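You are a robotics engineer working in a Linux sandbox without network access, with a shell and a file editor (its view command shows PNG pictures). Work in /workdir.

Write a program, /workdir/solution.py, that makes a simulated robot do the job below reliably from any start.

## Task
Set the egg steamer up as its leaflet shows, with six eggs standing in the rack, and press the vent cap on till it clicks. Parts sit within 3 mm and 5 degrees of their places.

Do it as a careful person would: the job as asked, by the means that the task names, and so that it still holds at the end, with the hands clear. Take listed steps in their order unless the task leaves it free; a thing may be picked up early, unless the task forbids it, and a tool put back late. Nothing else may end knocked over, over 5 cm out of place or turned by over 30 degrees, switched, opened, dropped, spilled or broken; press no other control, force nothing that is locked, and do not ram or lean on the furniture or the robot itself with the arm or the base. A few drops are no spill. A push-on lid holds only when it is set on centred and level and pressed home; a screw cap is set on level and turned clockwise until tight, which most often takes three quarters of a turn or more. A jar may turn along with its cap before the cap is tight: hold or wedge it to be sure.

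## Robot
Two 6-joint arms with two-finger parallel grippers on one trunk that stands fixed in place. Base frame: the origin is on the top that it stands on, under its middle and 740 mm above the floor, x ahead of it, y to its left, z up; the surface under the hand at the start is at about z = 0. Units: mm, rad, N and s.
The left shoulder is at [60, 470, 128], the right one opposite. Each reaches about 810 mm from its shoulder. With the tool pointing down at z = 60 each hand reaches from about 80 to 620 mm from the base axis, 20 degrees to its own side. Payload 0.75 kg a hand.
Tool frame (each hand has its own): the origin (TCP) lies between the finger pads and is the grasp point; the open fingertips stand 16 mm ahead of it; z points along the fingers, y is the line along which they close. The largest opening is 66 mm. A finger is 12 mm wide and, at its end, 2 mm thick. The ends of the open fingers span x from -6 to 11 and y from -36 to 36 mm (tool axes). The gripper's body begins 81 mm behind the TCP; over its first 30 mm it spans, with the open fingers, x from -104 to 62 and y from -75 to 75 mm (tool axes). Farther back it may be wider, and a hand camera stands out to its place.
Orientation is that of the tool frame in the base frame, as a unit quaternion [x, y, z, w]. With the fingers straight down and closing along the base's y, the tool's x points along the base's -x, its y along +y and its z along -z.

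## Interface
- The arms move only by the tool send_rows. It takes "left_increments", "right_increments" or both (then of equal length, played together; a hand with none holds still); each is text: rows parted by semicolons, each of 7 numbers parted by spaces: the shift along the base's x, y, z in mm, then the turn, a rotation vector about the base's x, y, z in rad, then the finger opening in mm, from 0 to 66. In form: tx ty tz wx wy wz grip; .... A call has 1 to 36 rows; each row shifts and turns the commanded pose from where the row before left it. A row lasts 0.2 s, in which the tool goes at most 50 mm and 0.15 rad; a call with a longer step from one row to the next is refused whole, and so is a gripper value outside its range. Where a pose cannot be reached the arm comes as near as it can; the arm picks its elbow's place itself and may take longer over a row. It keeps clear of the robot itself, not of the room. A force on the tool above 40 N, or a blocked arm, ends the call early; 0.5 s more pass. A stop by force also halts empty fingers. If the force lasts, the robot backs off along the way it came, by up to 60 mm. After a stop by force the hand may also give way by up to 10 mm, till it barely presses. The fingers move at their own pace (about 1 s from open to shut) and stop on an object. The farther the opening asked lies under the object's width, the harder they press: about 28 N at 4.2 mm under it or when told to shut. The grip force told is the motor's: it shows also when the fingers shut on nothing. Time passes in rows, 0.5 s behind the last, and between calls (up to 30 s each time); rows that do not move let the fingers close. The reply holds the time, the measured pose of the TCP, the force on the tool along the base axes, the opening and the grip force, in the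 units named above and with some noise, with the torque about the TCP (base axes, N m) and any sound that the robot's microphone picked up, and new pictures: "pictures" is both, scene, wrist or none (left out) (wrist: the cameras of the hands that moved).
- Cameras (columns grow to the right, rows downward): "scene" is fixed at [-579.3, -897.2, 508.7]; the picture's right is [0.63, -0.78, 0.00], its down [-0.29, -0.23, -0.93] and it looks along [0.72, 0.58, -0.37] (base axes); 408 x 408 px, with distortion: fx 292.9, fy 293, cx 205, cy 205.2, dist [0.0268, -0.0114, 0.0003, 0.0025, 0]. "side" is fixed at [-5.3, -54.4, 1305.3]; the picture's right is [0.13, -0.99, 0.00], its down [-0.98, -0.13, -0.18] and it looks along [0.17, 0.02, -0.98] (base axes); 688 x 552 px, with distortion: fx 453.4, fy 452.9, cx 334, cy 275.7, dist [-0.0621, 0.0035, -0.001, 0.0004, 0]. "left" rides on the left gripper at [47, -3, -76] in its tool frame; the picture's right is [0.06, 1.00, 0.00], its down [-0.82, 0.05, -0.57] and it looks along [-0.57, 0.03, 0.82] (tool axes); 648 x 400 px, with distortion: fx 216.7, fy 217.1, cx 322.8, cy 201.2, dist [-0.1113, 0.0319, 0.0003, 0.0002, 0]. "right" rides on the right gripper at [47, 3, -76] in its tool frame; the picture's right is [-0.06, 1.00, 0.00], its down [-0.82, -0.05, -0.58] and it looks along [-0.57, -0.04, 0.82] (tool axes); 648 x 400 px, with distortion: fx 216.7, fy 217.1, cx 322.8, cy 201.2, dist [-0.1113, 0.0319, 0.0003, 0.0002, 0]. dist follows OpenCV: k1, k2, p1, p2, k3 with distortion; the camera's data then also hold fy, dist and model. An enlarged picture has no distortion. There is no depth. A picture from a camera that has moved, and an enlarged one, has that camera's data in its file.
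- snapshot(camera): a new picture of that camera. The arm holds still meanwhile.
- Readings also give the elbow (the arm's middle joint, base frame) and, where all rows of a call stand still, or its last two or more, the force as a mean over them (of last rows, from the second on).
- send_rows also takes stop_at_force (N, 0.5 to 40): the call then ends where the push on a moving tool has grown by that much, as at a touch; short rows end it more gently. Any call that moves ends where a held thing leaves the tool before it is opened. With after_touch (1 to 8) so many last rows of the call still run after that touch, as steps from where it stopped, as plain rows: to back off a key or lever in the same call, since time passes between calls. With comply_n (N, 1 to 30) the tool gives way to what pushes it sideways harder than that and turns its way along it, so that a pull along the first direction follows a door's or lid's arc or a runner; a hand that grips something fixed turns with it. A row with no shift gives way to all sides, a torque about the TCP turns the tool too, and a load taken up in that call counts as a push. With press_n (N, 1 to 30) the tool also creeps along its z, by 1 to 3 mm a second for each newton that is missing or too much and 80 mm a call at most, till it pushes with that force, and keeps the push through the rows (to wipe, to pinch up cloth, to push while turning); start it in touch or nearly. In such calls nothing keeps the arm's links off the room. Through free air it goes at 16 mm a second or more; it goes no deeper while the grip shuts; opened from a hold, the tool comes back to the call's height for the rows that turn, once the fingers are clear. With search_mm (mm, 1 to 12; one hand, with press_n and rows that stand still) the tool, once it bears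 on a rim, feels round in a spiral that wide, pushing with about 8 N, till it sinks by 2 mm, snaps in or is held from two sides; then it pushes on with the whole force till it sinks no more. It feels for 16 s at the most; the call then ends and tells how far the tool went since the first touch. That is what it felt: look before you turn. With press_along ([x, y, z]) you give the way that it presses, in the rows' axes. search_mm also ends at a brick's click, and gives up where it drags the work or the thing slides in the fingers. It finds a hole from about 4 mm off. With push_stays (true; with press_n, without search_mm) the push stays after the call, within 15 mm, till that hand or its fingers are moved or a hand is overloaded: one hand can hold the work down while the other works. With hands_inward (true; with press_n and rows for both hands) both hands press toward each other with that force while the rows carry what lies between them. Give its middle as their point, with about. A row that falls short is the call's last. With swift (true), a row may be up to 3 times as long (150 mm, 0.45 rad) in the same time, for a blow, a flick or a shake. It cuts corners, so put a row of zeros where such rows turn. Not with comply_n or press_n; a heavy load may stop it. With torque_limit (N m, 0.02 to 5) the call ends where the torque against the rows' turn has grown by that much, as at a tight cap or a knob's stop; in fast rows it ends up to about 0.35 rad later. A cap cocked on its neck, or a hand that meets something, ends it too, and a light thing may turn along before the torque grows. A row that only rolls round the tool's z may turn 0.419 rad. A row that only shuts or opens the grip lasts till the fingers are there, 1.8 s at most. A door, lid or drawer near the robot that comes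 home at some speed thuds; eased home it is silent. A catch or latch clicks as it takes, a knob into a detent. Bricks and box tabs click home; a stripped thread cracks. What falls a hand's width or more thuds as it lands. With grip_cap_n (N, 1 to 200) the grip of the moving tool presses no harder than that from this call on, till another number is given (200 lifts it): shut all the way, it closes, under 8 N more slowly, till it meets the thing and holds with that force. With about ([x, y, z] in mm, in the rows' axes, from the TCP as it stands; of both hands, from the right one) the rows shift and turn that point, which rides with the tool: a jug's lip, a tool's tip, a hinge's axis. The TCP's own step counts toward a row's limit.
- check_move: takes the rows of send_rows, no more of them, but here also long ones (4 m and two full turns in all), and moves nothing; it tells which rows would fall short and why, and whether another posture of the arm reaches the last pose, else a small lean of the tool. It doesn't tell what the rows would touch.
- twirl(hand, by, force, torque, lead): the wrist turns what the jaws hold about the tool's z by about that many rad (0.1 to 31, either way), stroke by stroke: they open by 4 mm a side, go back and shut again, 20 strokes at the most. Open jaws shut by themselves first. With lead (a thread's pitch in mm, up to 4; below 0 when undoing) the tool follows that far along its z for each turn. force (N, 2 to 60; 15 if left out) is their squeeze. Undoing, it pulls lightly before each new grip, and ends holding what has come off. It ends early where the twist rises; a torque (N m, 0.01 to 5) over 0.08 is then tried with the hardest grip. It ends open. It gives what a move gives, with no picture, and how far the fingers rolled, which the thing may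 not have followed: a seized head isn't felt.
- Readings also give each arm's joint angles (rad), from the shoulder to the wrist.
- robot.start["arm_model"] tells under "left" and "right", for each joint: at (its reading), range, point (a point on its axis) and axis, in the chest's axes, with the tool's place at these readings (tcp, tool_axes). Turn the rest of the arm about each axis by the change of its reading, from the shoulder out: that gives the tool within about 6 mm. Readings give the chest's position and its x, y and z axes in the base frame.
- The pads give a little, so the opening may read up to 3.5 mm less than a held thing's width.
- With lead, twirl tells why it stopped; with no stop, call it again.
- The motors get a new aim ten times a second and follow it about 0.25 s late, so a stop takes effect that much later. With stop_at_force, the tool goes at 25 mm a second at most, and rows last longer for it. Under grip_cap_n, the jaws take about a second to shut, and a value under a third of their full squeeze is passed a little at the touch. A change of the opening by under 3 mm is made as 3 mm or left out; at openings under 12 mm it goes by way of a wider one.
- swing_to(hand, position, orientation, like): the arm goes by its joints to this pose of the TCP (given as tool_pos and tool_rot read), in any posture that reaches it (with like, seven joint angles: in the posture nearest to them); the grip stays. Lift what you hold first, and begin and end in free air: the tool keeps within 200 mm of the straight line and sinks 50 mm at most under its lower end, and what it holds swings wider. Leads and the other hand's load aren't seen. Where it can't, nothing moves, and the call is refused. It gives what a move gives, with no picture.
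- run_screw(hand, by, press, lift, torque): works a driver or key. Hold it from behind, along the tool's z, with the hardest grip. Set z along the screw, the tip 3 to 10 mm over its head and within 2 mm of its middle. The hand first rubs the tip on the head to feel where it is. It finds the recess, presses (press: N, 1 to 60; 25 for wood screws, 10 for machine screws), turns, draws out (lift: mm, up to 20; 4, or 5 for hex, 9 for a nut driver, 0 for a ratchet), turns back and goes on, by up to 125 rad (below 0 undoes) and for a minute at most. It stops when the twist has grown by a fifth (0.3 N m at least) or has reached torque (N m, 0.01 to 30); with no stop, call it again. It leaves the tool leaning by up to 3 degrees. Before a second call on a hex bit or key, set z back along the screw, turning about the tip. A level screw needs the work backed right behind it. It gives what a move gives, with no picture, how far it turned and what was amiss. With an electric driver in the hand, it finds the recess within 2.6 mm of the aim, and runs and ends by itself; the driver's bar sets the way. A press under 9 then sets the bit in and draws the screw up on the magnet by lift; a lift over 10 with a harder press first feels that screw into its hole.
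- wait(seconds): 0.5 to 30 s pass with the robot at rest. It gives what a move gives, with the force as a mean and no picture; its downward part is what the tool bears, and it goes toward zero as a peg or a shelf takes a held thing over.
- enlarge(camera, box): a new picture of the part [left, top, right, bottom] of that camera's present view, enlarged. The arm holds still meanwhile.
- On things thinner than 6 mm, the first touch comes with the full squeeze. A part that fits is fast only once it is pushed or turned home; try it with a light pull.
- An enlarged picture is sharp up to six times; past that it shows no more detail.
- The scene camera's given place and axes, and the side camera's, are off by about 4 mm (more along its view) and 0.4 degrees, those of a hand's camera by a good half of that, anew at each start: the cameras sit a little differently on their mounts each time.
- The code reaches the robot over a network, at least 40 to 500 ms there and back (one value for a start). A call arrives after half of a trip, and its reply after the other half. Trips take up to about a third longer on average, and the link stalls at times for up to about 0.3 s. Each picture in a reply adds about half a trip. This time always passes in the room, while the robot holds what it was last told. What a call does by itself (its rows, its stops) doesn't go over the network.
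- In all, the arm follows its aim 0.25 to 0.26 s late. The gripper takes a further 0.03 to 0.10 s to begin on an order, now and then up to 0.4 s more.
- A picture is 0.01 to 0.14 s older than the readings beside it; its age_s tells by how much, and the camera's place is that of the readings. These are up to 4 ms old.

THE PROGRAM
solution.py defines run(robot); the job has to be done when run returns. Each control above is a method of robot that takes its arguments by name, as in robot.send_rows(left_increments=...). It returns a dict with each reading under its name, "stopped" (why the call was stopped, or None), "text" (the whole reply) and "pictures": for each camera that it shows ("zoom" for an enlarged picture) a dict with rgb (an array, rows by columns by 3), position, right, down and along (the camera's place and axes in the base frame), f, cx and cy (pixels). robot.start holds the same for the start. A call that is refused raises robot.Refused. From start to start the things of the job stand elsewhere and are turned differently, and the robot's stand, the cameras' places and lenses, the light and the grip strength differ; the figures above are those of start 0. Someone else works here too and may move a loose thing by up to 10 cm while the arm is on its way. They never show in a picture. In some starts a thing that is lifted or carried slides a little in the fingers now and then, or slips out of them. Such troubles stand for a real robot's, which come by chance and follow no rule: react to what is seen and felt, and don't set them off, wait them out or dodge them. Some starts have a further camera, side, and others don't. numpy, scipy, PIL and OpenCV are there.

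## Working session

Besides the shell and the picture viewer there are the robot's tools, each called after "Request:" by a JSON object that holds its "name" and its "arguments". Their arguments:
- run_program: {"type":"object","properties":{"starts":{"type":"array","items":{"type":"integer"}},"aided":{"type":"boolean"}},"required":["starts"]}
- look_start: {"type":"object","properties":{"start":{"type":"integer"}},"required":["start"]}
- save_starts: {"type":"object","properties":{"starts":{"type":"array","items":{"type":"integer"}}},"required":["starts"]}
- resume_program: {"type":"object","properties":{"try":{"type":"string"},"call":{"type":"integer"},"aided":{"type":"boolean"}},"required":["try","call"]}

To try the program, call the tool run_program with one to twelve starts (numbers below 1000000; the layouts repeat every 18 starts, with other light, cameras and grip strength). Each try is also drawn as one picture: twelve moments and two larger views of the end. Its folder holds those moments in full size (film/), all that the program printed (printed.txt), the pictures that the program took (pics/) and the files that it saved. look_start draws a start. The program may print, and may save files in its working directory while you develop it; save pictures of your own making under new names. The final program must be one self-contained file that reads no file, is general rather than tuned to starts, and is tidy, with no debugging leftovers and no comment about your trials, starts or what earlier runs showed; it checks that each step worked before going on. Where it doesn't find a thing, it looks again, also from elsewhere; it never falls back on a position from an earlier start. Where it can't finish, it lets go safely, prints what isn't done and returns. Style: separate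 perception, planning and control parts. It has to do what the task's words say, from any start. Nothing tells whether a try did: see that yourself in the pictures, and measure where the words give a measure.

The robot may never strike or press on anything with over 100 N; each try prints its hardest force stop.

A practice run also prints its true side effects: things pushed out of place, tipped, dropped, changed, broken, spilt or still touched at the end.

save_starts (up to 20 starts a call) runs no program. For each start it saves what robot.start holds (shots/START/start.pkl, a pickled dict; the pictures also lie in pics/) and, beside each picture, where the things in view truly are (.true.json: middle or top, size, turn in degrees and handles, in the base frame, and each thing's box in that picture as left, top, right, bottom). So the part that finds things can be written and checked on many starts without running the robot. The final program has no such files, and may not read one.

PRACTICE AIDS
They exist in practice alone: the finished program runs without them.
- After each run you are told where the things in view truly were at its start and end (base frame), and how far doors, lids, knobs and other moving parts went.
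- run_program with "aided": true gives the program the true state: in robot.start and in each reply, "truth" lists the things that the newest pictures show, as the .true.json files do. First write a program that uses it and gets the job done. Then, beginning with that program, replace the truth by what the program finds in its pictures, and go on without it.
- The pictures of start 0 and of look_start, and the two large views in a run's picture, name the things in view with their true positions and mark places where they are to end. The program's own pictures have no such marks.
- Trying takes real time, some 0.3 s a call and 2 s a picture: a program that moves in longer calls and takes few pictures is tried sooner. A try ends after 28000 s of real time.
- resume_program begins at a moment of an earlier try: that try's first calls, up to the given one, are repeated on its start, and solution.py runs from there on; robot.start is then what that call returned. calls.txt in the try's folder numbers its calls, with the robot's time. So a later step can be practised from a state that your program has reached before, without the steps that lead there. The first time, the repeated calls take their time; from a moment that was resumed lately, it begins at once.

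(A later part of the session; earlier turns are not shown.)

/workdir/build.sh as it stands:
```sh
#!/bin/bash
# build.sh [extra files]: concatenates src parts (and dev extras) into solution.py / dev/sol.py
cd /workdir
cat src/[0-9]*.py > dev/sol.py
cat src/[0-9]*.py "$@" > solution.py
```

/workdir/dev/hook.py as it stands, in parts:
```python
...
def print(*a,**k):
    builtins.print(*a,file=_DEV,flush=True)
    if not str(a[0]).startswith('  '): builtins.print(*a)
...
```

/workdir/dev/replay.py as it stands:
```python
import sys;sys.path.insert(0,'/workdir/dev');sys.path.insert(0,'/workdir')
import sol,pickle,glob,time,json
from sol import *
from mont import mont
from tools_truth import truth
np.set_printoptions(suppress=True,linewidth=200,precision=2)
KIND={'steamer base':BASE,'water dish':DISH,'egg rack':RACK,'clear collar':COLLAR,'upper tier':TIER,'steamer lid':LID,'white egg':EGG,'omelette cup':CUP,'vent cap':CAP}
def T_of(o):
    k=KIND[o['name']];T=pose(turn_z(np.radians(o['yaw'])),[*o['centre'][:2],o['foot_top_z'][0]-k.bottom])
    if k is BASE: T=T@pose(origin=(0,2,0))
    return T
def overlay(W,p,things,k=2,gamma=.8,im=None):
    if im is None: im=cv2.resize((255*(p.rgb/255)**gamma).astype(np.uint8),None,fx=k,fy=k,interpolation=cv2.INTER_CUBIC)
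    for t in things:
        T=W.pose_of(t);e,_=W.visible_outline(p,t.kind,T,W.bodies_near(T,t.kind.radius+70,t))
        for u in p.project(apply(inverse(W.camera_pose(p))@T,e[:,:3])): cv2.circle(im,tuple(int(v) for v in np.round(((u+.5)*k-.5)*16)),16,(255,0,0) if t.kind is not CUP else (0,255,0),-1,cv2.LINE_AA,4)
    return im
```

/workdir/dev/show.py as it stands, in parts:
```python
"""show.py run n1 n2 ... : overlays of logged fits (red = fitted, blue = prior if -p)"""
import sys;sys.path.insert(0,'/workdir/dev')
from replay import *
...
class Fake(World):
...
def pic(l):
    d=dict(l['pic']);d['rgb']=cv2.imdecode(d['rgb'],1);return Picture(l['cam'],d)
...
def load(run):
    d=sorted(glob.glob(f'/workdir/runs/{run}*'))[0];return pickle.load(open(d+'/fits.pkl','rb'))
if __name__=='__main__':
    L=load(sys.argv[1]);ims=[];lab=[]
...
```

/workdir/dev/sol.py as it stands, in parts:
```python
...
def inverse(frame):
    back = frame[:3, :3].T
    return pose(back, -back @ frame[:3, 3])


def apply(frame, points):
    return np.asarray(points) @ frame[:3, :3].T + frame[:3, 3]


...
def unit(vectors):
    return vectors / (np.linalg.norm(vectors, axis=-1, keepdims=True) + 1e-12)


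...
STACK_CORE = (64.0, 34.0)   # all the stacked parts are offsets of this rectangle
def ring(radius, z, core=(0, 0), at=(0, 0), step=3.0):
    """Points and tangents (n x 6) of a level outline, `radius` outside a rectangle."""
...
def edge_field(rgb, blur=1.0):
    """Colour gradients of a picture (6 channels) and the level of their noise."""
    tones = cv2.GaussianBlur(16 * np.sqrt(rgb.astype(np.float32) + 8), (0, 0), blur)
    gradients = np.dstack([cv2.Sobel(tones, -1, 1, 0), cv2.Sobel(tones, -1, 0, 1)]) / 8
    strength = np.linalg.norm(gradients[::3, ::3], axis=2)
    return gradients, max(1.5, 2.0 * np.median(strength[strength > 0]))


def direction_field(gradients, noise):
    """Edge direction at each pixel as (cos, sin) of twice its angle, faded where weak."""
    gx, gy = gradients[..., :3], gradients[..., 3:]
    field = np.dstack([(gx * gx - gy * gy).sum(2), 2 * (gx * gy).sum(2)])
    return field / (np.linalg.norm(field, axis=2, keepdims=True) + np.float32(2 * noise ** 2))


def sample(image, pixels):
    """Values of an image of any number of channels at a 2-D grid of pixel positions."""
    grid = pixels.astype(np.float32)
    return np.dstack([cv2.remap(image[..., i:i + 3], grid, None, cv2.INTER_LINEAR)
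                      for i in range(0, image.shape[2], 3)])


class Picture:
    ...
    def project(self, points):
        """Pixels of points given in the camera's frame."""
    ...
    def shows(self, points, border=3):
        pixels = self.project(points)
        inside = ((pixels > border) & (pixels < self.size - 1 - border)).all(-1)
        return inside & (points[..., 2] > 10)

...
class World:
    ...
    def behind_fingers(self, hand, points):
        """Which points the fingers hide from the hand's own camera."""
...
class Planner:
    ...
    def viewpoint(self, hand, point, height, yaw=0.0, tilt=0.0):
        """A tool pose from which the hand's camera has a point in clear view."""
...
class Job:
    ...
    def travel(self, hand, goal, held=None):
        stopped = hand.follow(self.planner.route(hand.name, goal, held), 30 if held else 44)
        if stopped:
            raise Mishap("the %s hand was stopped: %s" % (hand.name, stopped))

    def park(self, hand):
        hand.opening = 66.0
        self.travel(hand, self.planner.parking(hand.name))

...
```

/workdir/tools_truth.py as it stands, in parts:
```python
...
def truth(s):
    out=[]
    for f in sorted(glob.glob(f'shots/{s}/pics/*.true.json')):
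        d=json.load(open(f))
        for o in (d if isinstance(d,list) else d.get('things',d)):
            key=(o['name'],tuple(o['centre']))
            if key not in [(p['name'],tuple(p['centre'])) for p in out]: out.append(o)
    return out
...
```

View /workdir/tmp/m0.png

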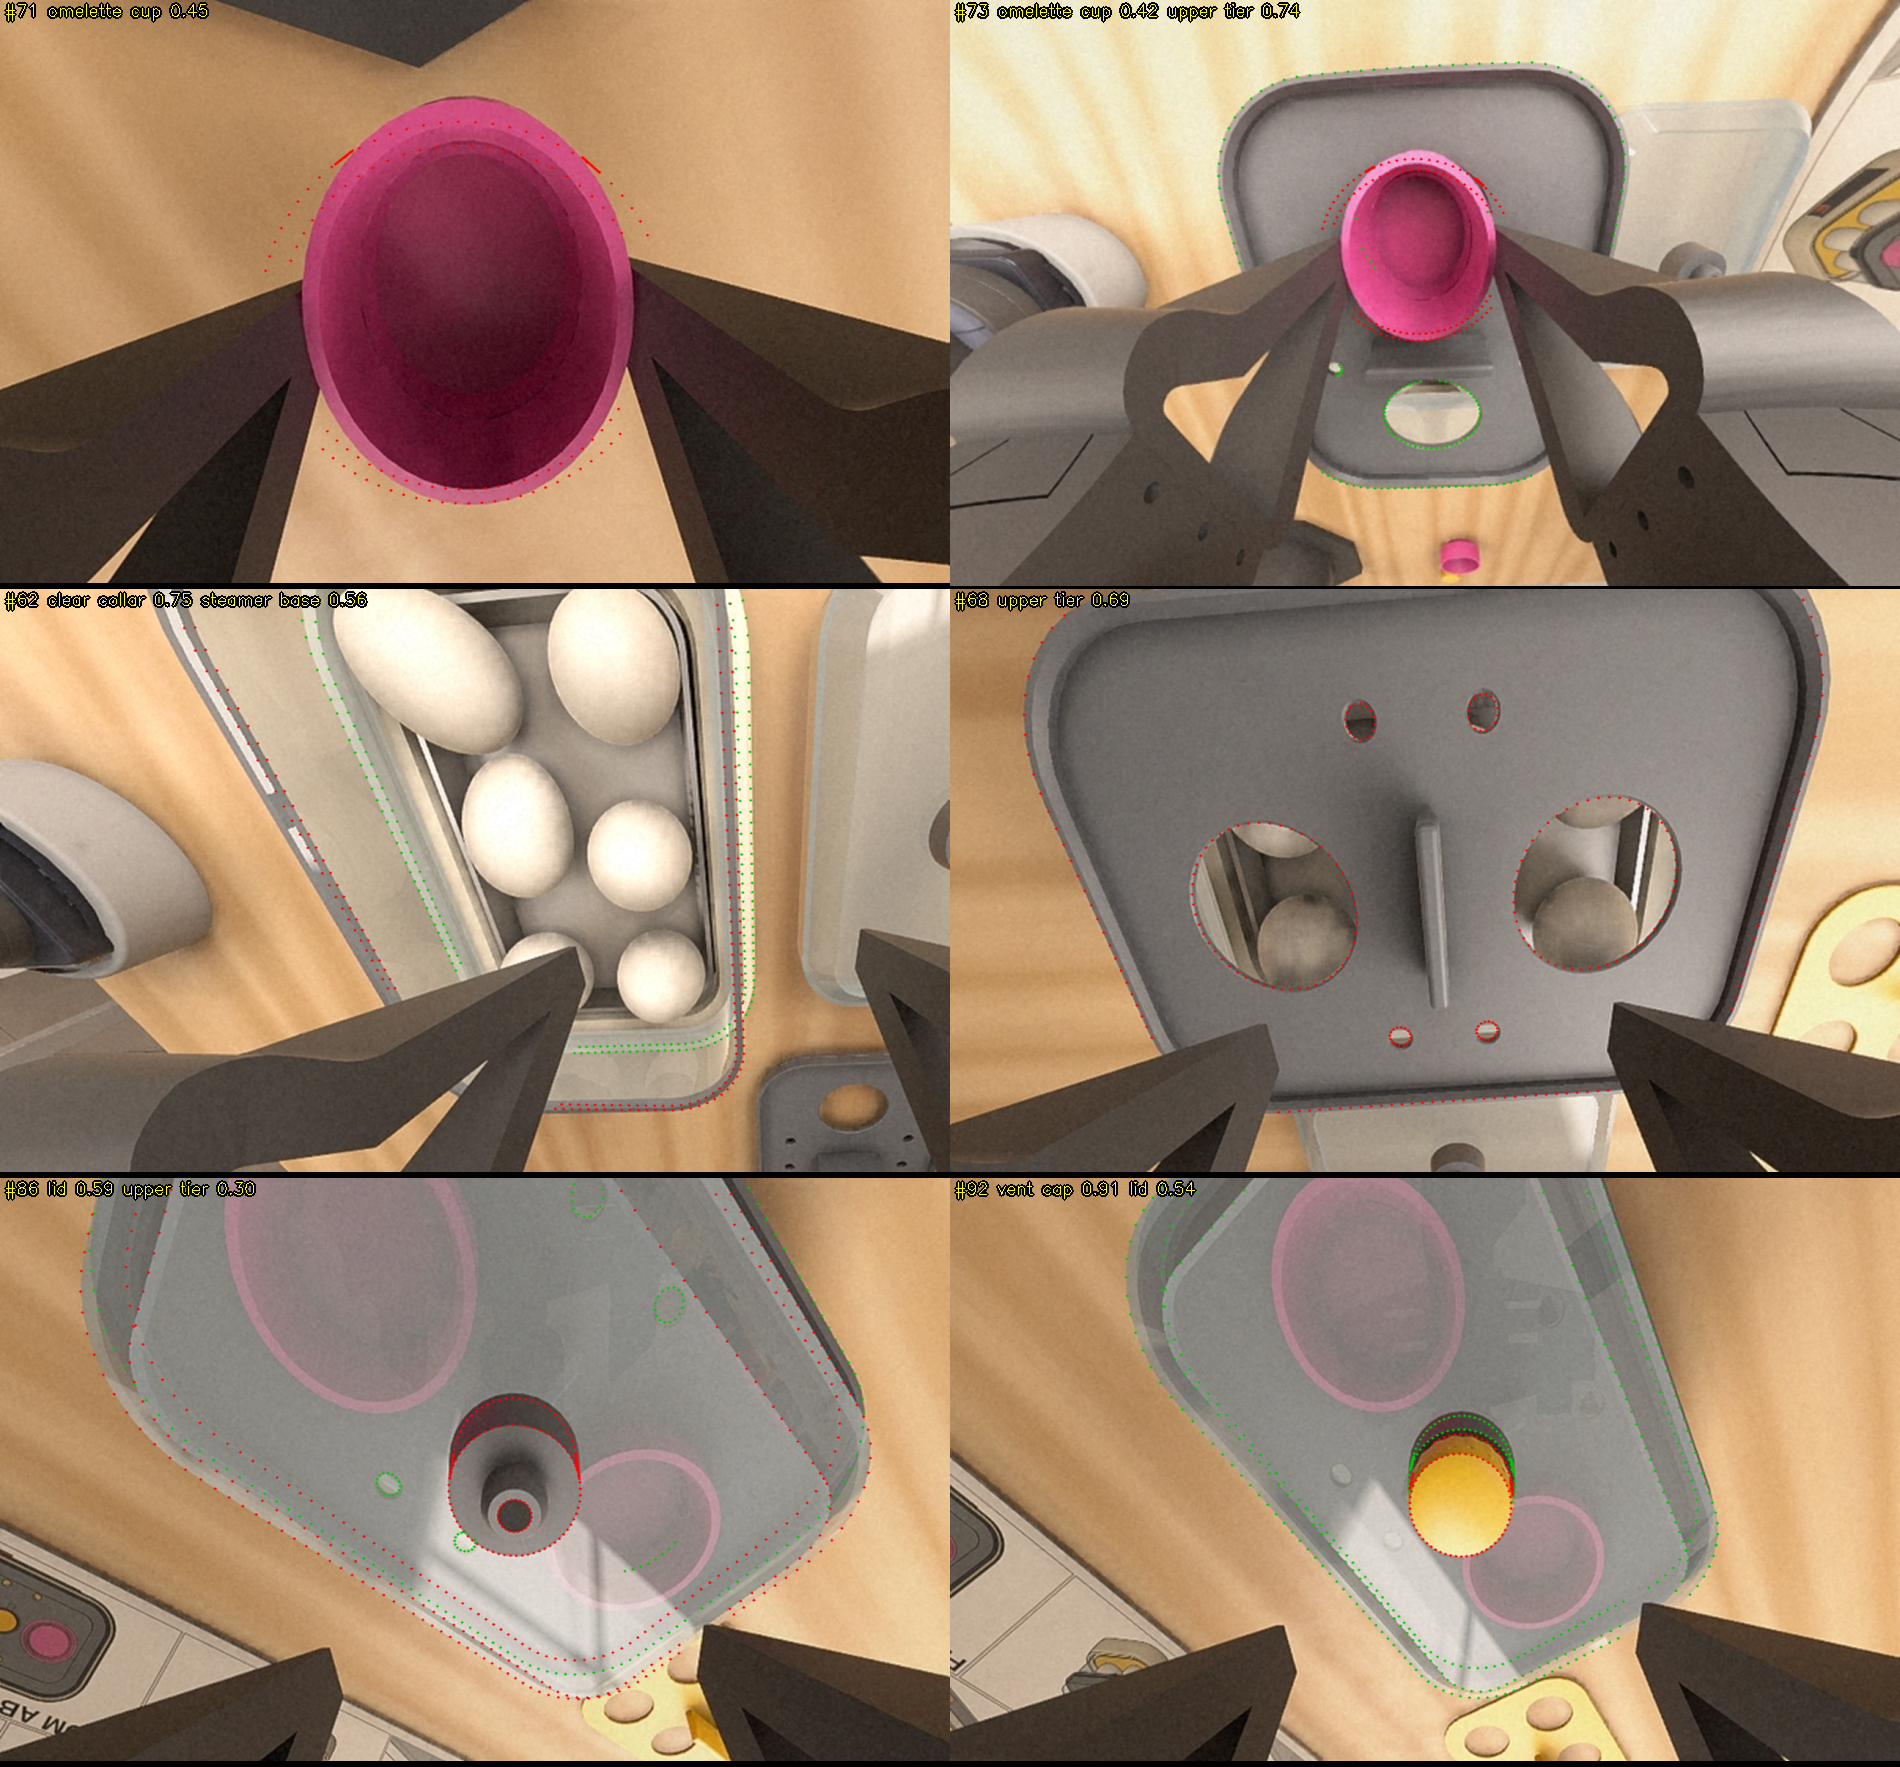

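```bash
cd /workdir && cat > dev/carve.py <<'EOF'
"""carve.py kind runs... : edge evidence over (offset, z) for rings round a part's core, at logged poses"""
import sys;sys.path.insert(0,'/workdir/dev')
from show import *
def evidence(l,p,T,rs,zs,core,at=(0,0)):
    g,noise=edge_field(p.rgb,.8);F=direction_field(g,noise*1.5)
    C=inverse(l['camT'])@T;fk=Fake(l)
    e0=ring(max(np.mean(rs),1),0,core,at,step=3 if core[0] else max(np.mean(rs),1)/12);n=np.c_[e0[:,4],-e0[:,3]];b=e0[:,:2]-n*max(np.mean(rs),1)
    num=np.zeros((len(zs),len(rs)));den=num.copy()
    for i,z in enumerate(zs):
        P=np.dstack([b[None]+rs[:,None,None]*n[None],np.full((len(rs),len(b),1),z)])
        c=apply(C,P);u=p.project(c);t=unit(p.project(apply(C,P+.01*e0[:,3:]))-u)
        ok=p.shows(c)
        if fk.arms: ok&=~fk.behind_fingers(l['cam'],apply(T,P[len(rs)//2]))
        # ridge of the gradient across the edge
        nn=np.dstack([-t[...,1],t[...,0]])
        def across(d):
            s=sample(g,u+d*nn);return np.linalg.norm(s[...,:3]*nn[...,:1]+s[...,3:]*nn[...,1:],axis=2)
        h=across(0);r=np.maximum(h-np.maximum(across(-1.5),across(1.5)),0);r=r/(r+.5*noise)
        w=ok*p.focal[0]/np.maximum(c[...,2],30)
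        num[i]=(r*w).sum(1);den[i]=w.sum(1)
    return num,den
def plot(M,rs,zs,k=6):
    im=cv2.applyColorMap(np.uint8(np.clip(M/M.max(),0,1)*255),cv2.COLORMAP_INFERNO)[::-1];im=cv2.resize(im,None,fx=k,fy=k,interpolation=cv2.INTER_CUBIC).copy()
    from scipy.ndimage import maximum_filter
    pk=np.argwhere((M==maximum_filter(M,5))&(M>.45*M.max()));pk=sorted(pk,key=lambda a:-M[tuple(a)])[:14]
    for i,j in pk:
        print('   r %.2f z %.2f  %.2f'%(rs[j],zs[i],M[i,j]));cv2.putText(im,'%.1f,%.1f'%(rs[j],zs[i]),(j*k+6,(len(zs)-1-i)*k),0,.4,(255,255,255),1)
    return im
if __name__=='__main__':
    kind=sys.argv[1];r0,r1,z0,z1=map(float,sys.argv[2].split(','));core=(0,0) if 'o' in sys.argv[3] else STACK_CORE
    at=eval(sys.argv[3][1:]) if len(sys.argv[3])>1 else (0,0)
    rs=np.arange(r0,r1,.25);zs=np.arange(z0,z1,.25);N=D=0
    for run in sys.argv[4:]:
        for l in load(run):
            if l['kind']==kind and l['T'] is not None and l['score']>.45 and l['cam']!='side':
                n,d=evidence(l,pic(l),l['T'],rs,zs,core,at);N=N+n;D=D+d
    cv2.imwrite('/workdir/tmp/c_%s_%s.png'%(kind.split()[-1],sys.argv[3][0]),plot(N/np.maximum(D,1e-9),rs,zs,4))
EOF
for a in "clear collar|24,42,-5,66|r" "upper tier|24,42,-5,22|r" "lid|10,40,-5,45|r" "lid|1,20,30,68|o" "vent cap|5,20,-4,20|o" "omelette cup|15,32,-3,30|o" "steamer base|15,48,-3,56|r" "water dish|8,26,-3,24|r" "upper tier|20,30,-3,14|o(50,0)"; do IFS='|' read k r c <<< "$a"; echo "$k $r $c"; python3 dev/carve.py "$k" $r "$c" 012; done 2>&1 | paste -sd' ' | sed 's/ \([a-z][a-z][a-z]\)/\n\1/g' | tr -s ' '
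python3 - <<'EOF'
import cv2,glob,numpy as np
ims=[cv2.imread(f) for f in sorted(glob.glob('/workdir/tmp/c_*.png'))];print(sorted(glob.glob('/workdir/tmp/c_*.png')))
H=max(i.shape[0] for i in ims);cv2.imwrite('/workdir/tmp/m1.png',cv2.resize(np.hstack([np.pad(i,((0,H-i.shape[0]),(0,10),(0,0))) for i in ims]),None,fx=.7,fy=.7,interpolation=cv2.INTER_AREA))
EOF
```

```text
clear
collar 24,42,-5,66 r r 35.25 z 60.25 0.59 r 32.75 z 60.00 0.47 r 32.75 z 62.75 0.41 r 32.50 z 57.25 0.39 r 33.00 z 64.25 0.38 r 32.50 z 58.25 0.37 r 35.25 z 57.25 0.36 r 32.75 z 61.25 0.34 r 35.00 z 51.50 0.33 r 35.00 z 52.50 0.31 r 35.25 z 56.25 0.31 r 32.25 z 54.50 0.31 r 29.75 z 60.00 0.30 r 35.25 z 54.50 0.30
upper
tier 24,42,-5,22 r r 37.50 z 15.00 0.62 r 35.50 z 17.00 0.38 r 33.50 z 12.50 0.33 r 33.75 z 8.00 0.30 r 35.75 z 15.00 0.30
lid 10,40,-5,45 r r 18.00 z 38.00 0.59 r 33.00 z 23.75 0.51 r 30.00 z 23.75 0.35 r 16.50 z 34.75 0.30
lid 1,20,30,68 o r 4.00 z 63.00 0.71 r 16.00 z 53.75 0.66 r 17.00 z 38.00 0.53 r 6.00 z 62.50 0.45 r 8.00 z 53.50 0.34
vent
cap 5,20,-4,20 o r 14.25 z 16.00 0.41 r 14.00 z 15.00 0.36 r 15.00 z 0.75 0.22 r 14.75 z 0.00 0.21
omelette
cup 15,32,-3,30 o r 25.25 z 26.00 0.81 r 28.00 z 26.00 0.77 r 20.00 z 3.25 0.42 r 22.25 z 9.75 0.37
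steamer
base 15,48,-3,56 r r 40.50 z 51.00 0.64 r 36.25 z 51.00 0.43 r 23.75 z 43.00 0.42 r 33.50 z 47.00 0.42 r 22.00 z 39.75 0.42 r 22.75 z 37.75 0.36 r 22.75 z 45.25 0.34 r 42.50 z 48.00 0.33 r 25.25 z 29.25 0.32 r 22.25 z 33.50 0.31 r 25.50 z 28.25 0.30 r 42.00 z 7.75 0.30
water
dish 8,26,-3,24 r r 20.50 z 19.00 0.62 r 18.25 z 18.75 0.49 r 14.25 z 2.50 0.37 r 20.25 z 17.50 0.34 r 17.00 z 19.75 0.34 r 15.25 z 0.50 0.31 r 21.50 z 16.75 0.31 r 19.75 z 14.25 0.30 r 20.00 z 16.25 0.30 r 19.25 z 23.50 0.30 r 23.00 z 15.75 0.29 r 15.75 z 22.00 0.29 r 17.00 z 21.25 0.28
upper
tier 20,30,-3,14 o(50,0) r 25.00 z 7.75 0.37 r 24.75 z 5.50 0.33 r 25.50 z 9.25 0.32 r 23.25 z 12.00 0.18
['/workdir/tmp/c_base_r.png', '/workdir/tmp/c_cap_o.png', '/workdir/tmp/c_clear collar.png', '/workdir/tmp/c_collar_r.png', '/workdir/tmp/c_cup_o.png', '/workdir/tmp/c_dish_r.png', '/workdir/tmp/c_egg rack.png', '/workdir/tmp/c_lid_o.png', '/workdir/tmp/c_lid_r.png', '/workdir/tmp/c_steamer base.png', '/workdir/tmp/c_steamer lid.png', '/workdir/tmp/c_tier_o.png', '/workdir/tmp/c_tier_r.png', '/workdir/tmp/c_upper tier.png', '/workdir/tmp/c_water dish.png']
```

View /workdir/tmp/m1.png

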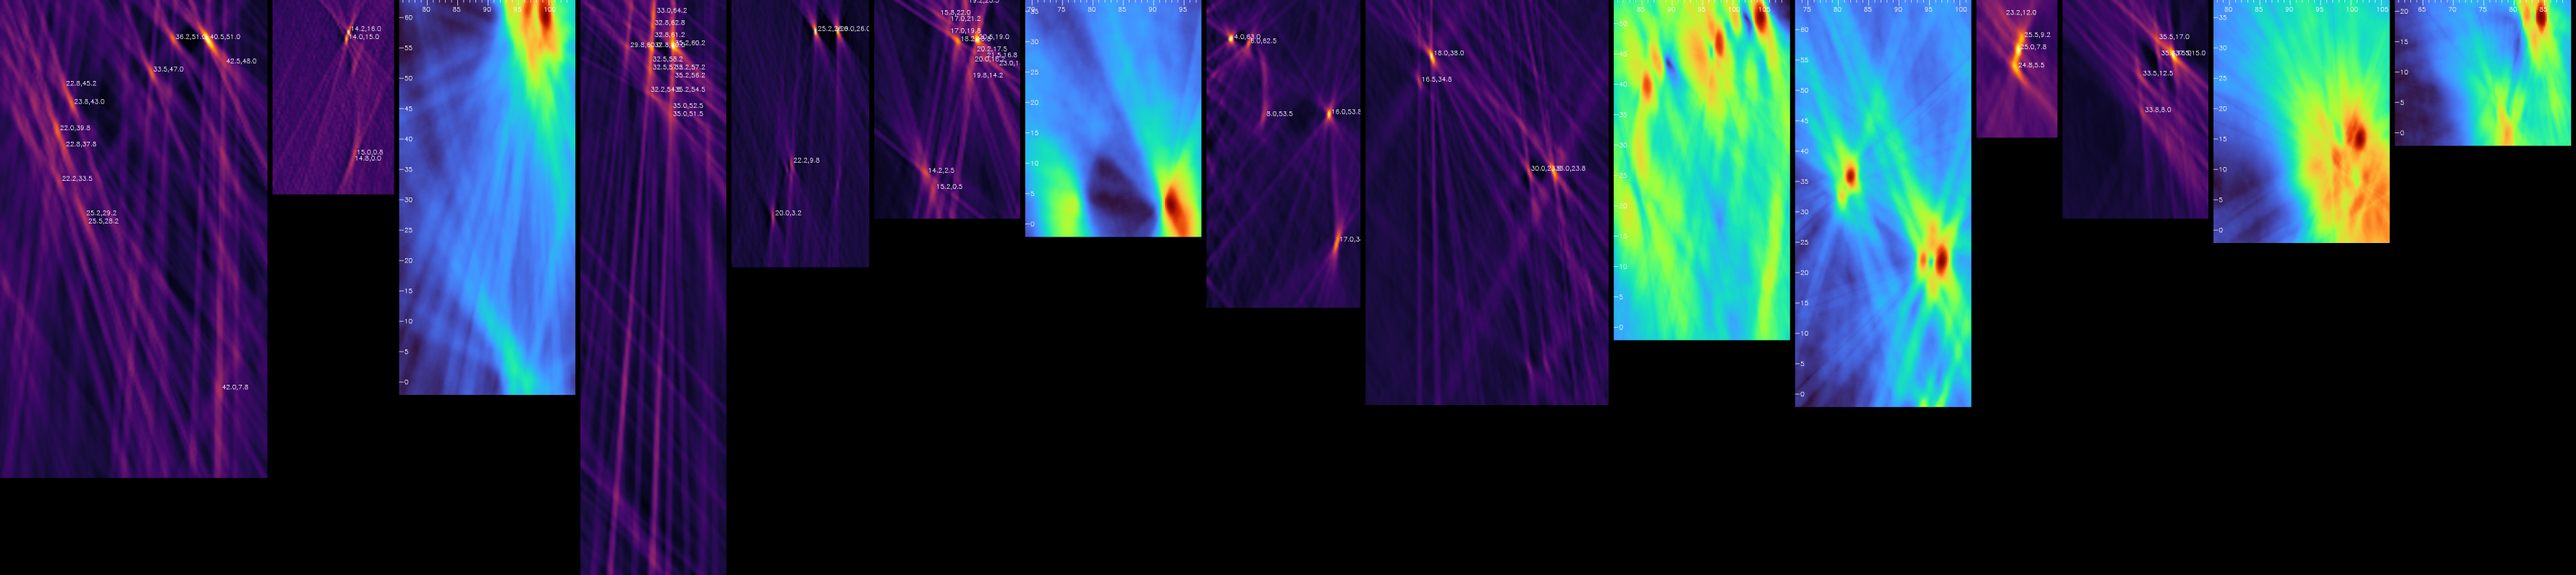

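```bash
cd /workdir && rm tmp/c_*; python3 dev/show.py 012 57 59 61 62 66 67 -n
```

```text
(no output)
```

View /workdir/tmp/m0.png

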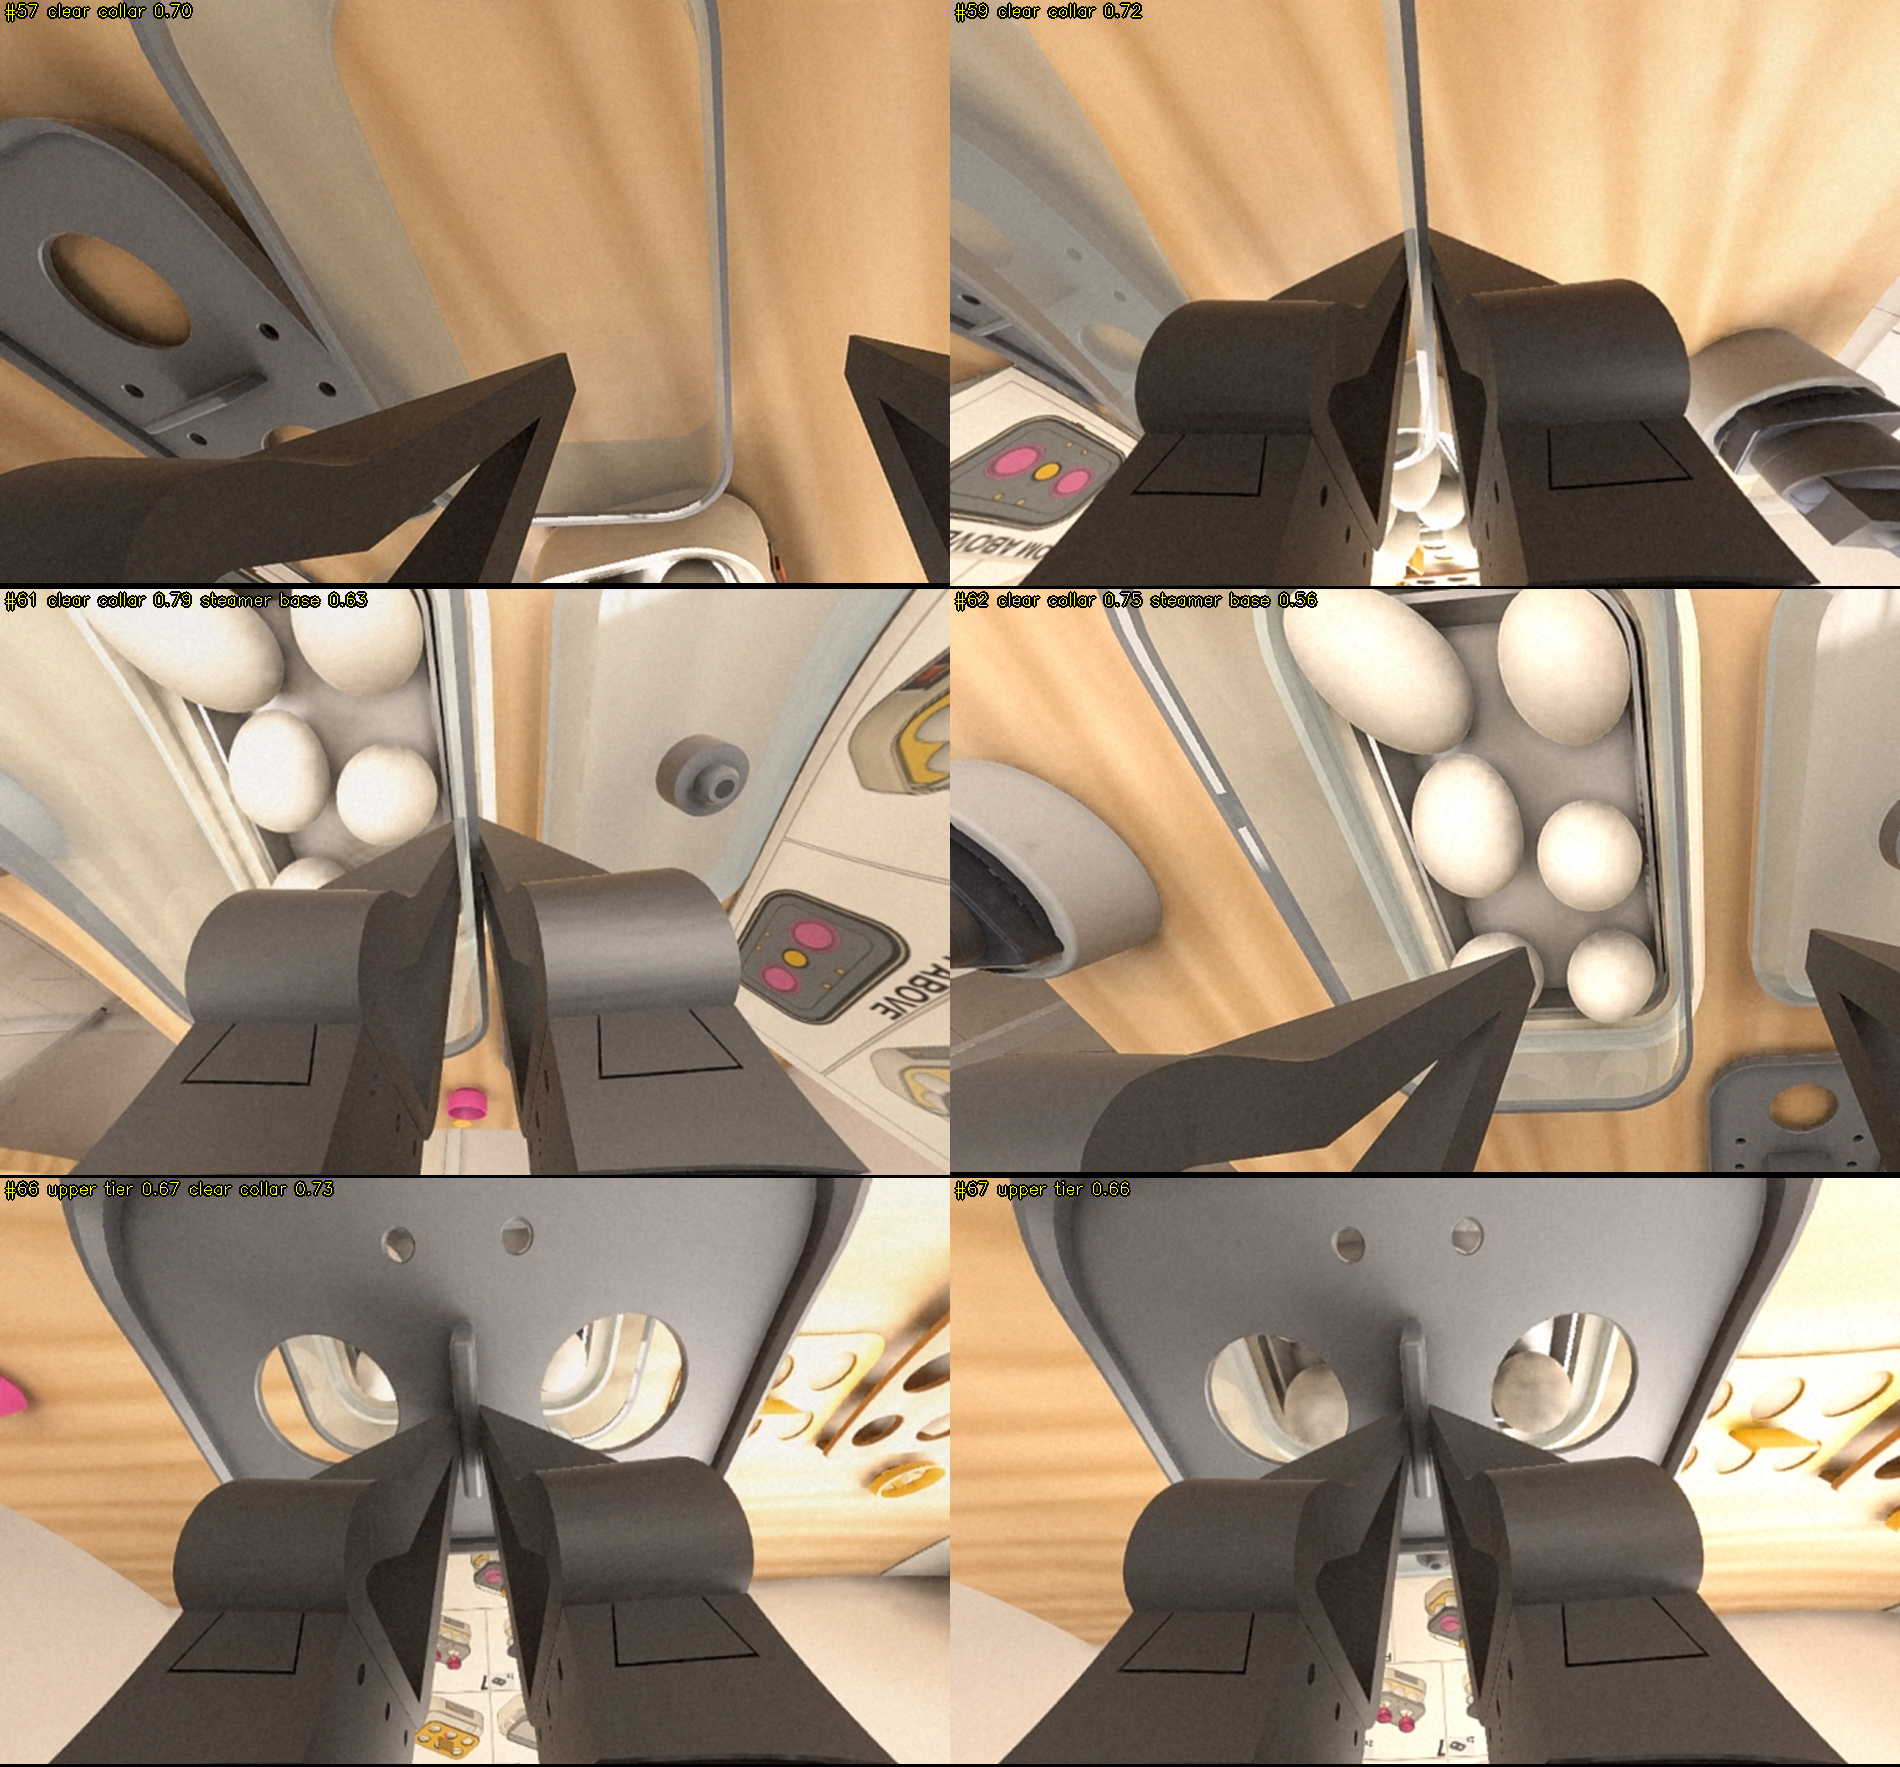

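```bash
cd /workdir && cat > dev/collect.py <<'EOF'


import pickle
def run(robot):
    J=Job(robot);W=J.world;out=[];truth={}
    def keep(camera,reply,key):
        d=dict(reply['pictures'][key]);d['rgb']=cv2.imencode('.png',d['rgb'])[1]
        out.append(dict(cam=camera,pic=d,q=W.arms[camera].q.copy() if camera in W.arms else None))
        for o in reply.get('truth',[]): truth[(o['name'],tuple(o['centre']))]=o
    for h in J.hands.values(): J.park(h)
    r=robot.snapshot(camera='side');keep('side',r,'side');print([k for k in r])
    lens=J.eyes.lenses['side']
    for y in(-520,-170,170,520):
        px=lens.project(apply(inverse(lens.given),np.array([(x,y+d,0) for x in(-30,680) for d in(-300,300)])))
        lo,hi=np.maximum(px.min(0),0),np.minimum(px.max(0),lens.size)
        keep('side',robot.enlarge(camera='side',box=[int(v) for v in(*lo,*hi)]),'zoom')
    for h in J.hands.values():
        s=np.sign(h.linkage.shoulder[1])
        for x,y in((300,660),(430,400),(400,100),(160,130)):
            J.travel(h,J.planner.viewpoint(h.name,np.array([x,y*s,0.]),400,0,0.15))
            r=robot.snapshot(camera=h.name);keep(h.name,r,h.name)
        J.park(h)
    start={k:v for k,v in robot.start.items()}
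    pickle.dump(dict(start=start,pics=out,truth=list(truth.values())),open('survey.pkl','wb'))
    print([(o['cam'],cv2.imdecode(o['pic']['rgb'],1).shape) for o in out[:3]],h.reply.keys())
EOF
./build.sh dev/collect.py
```

```text
(no output)
```

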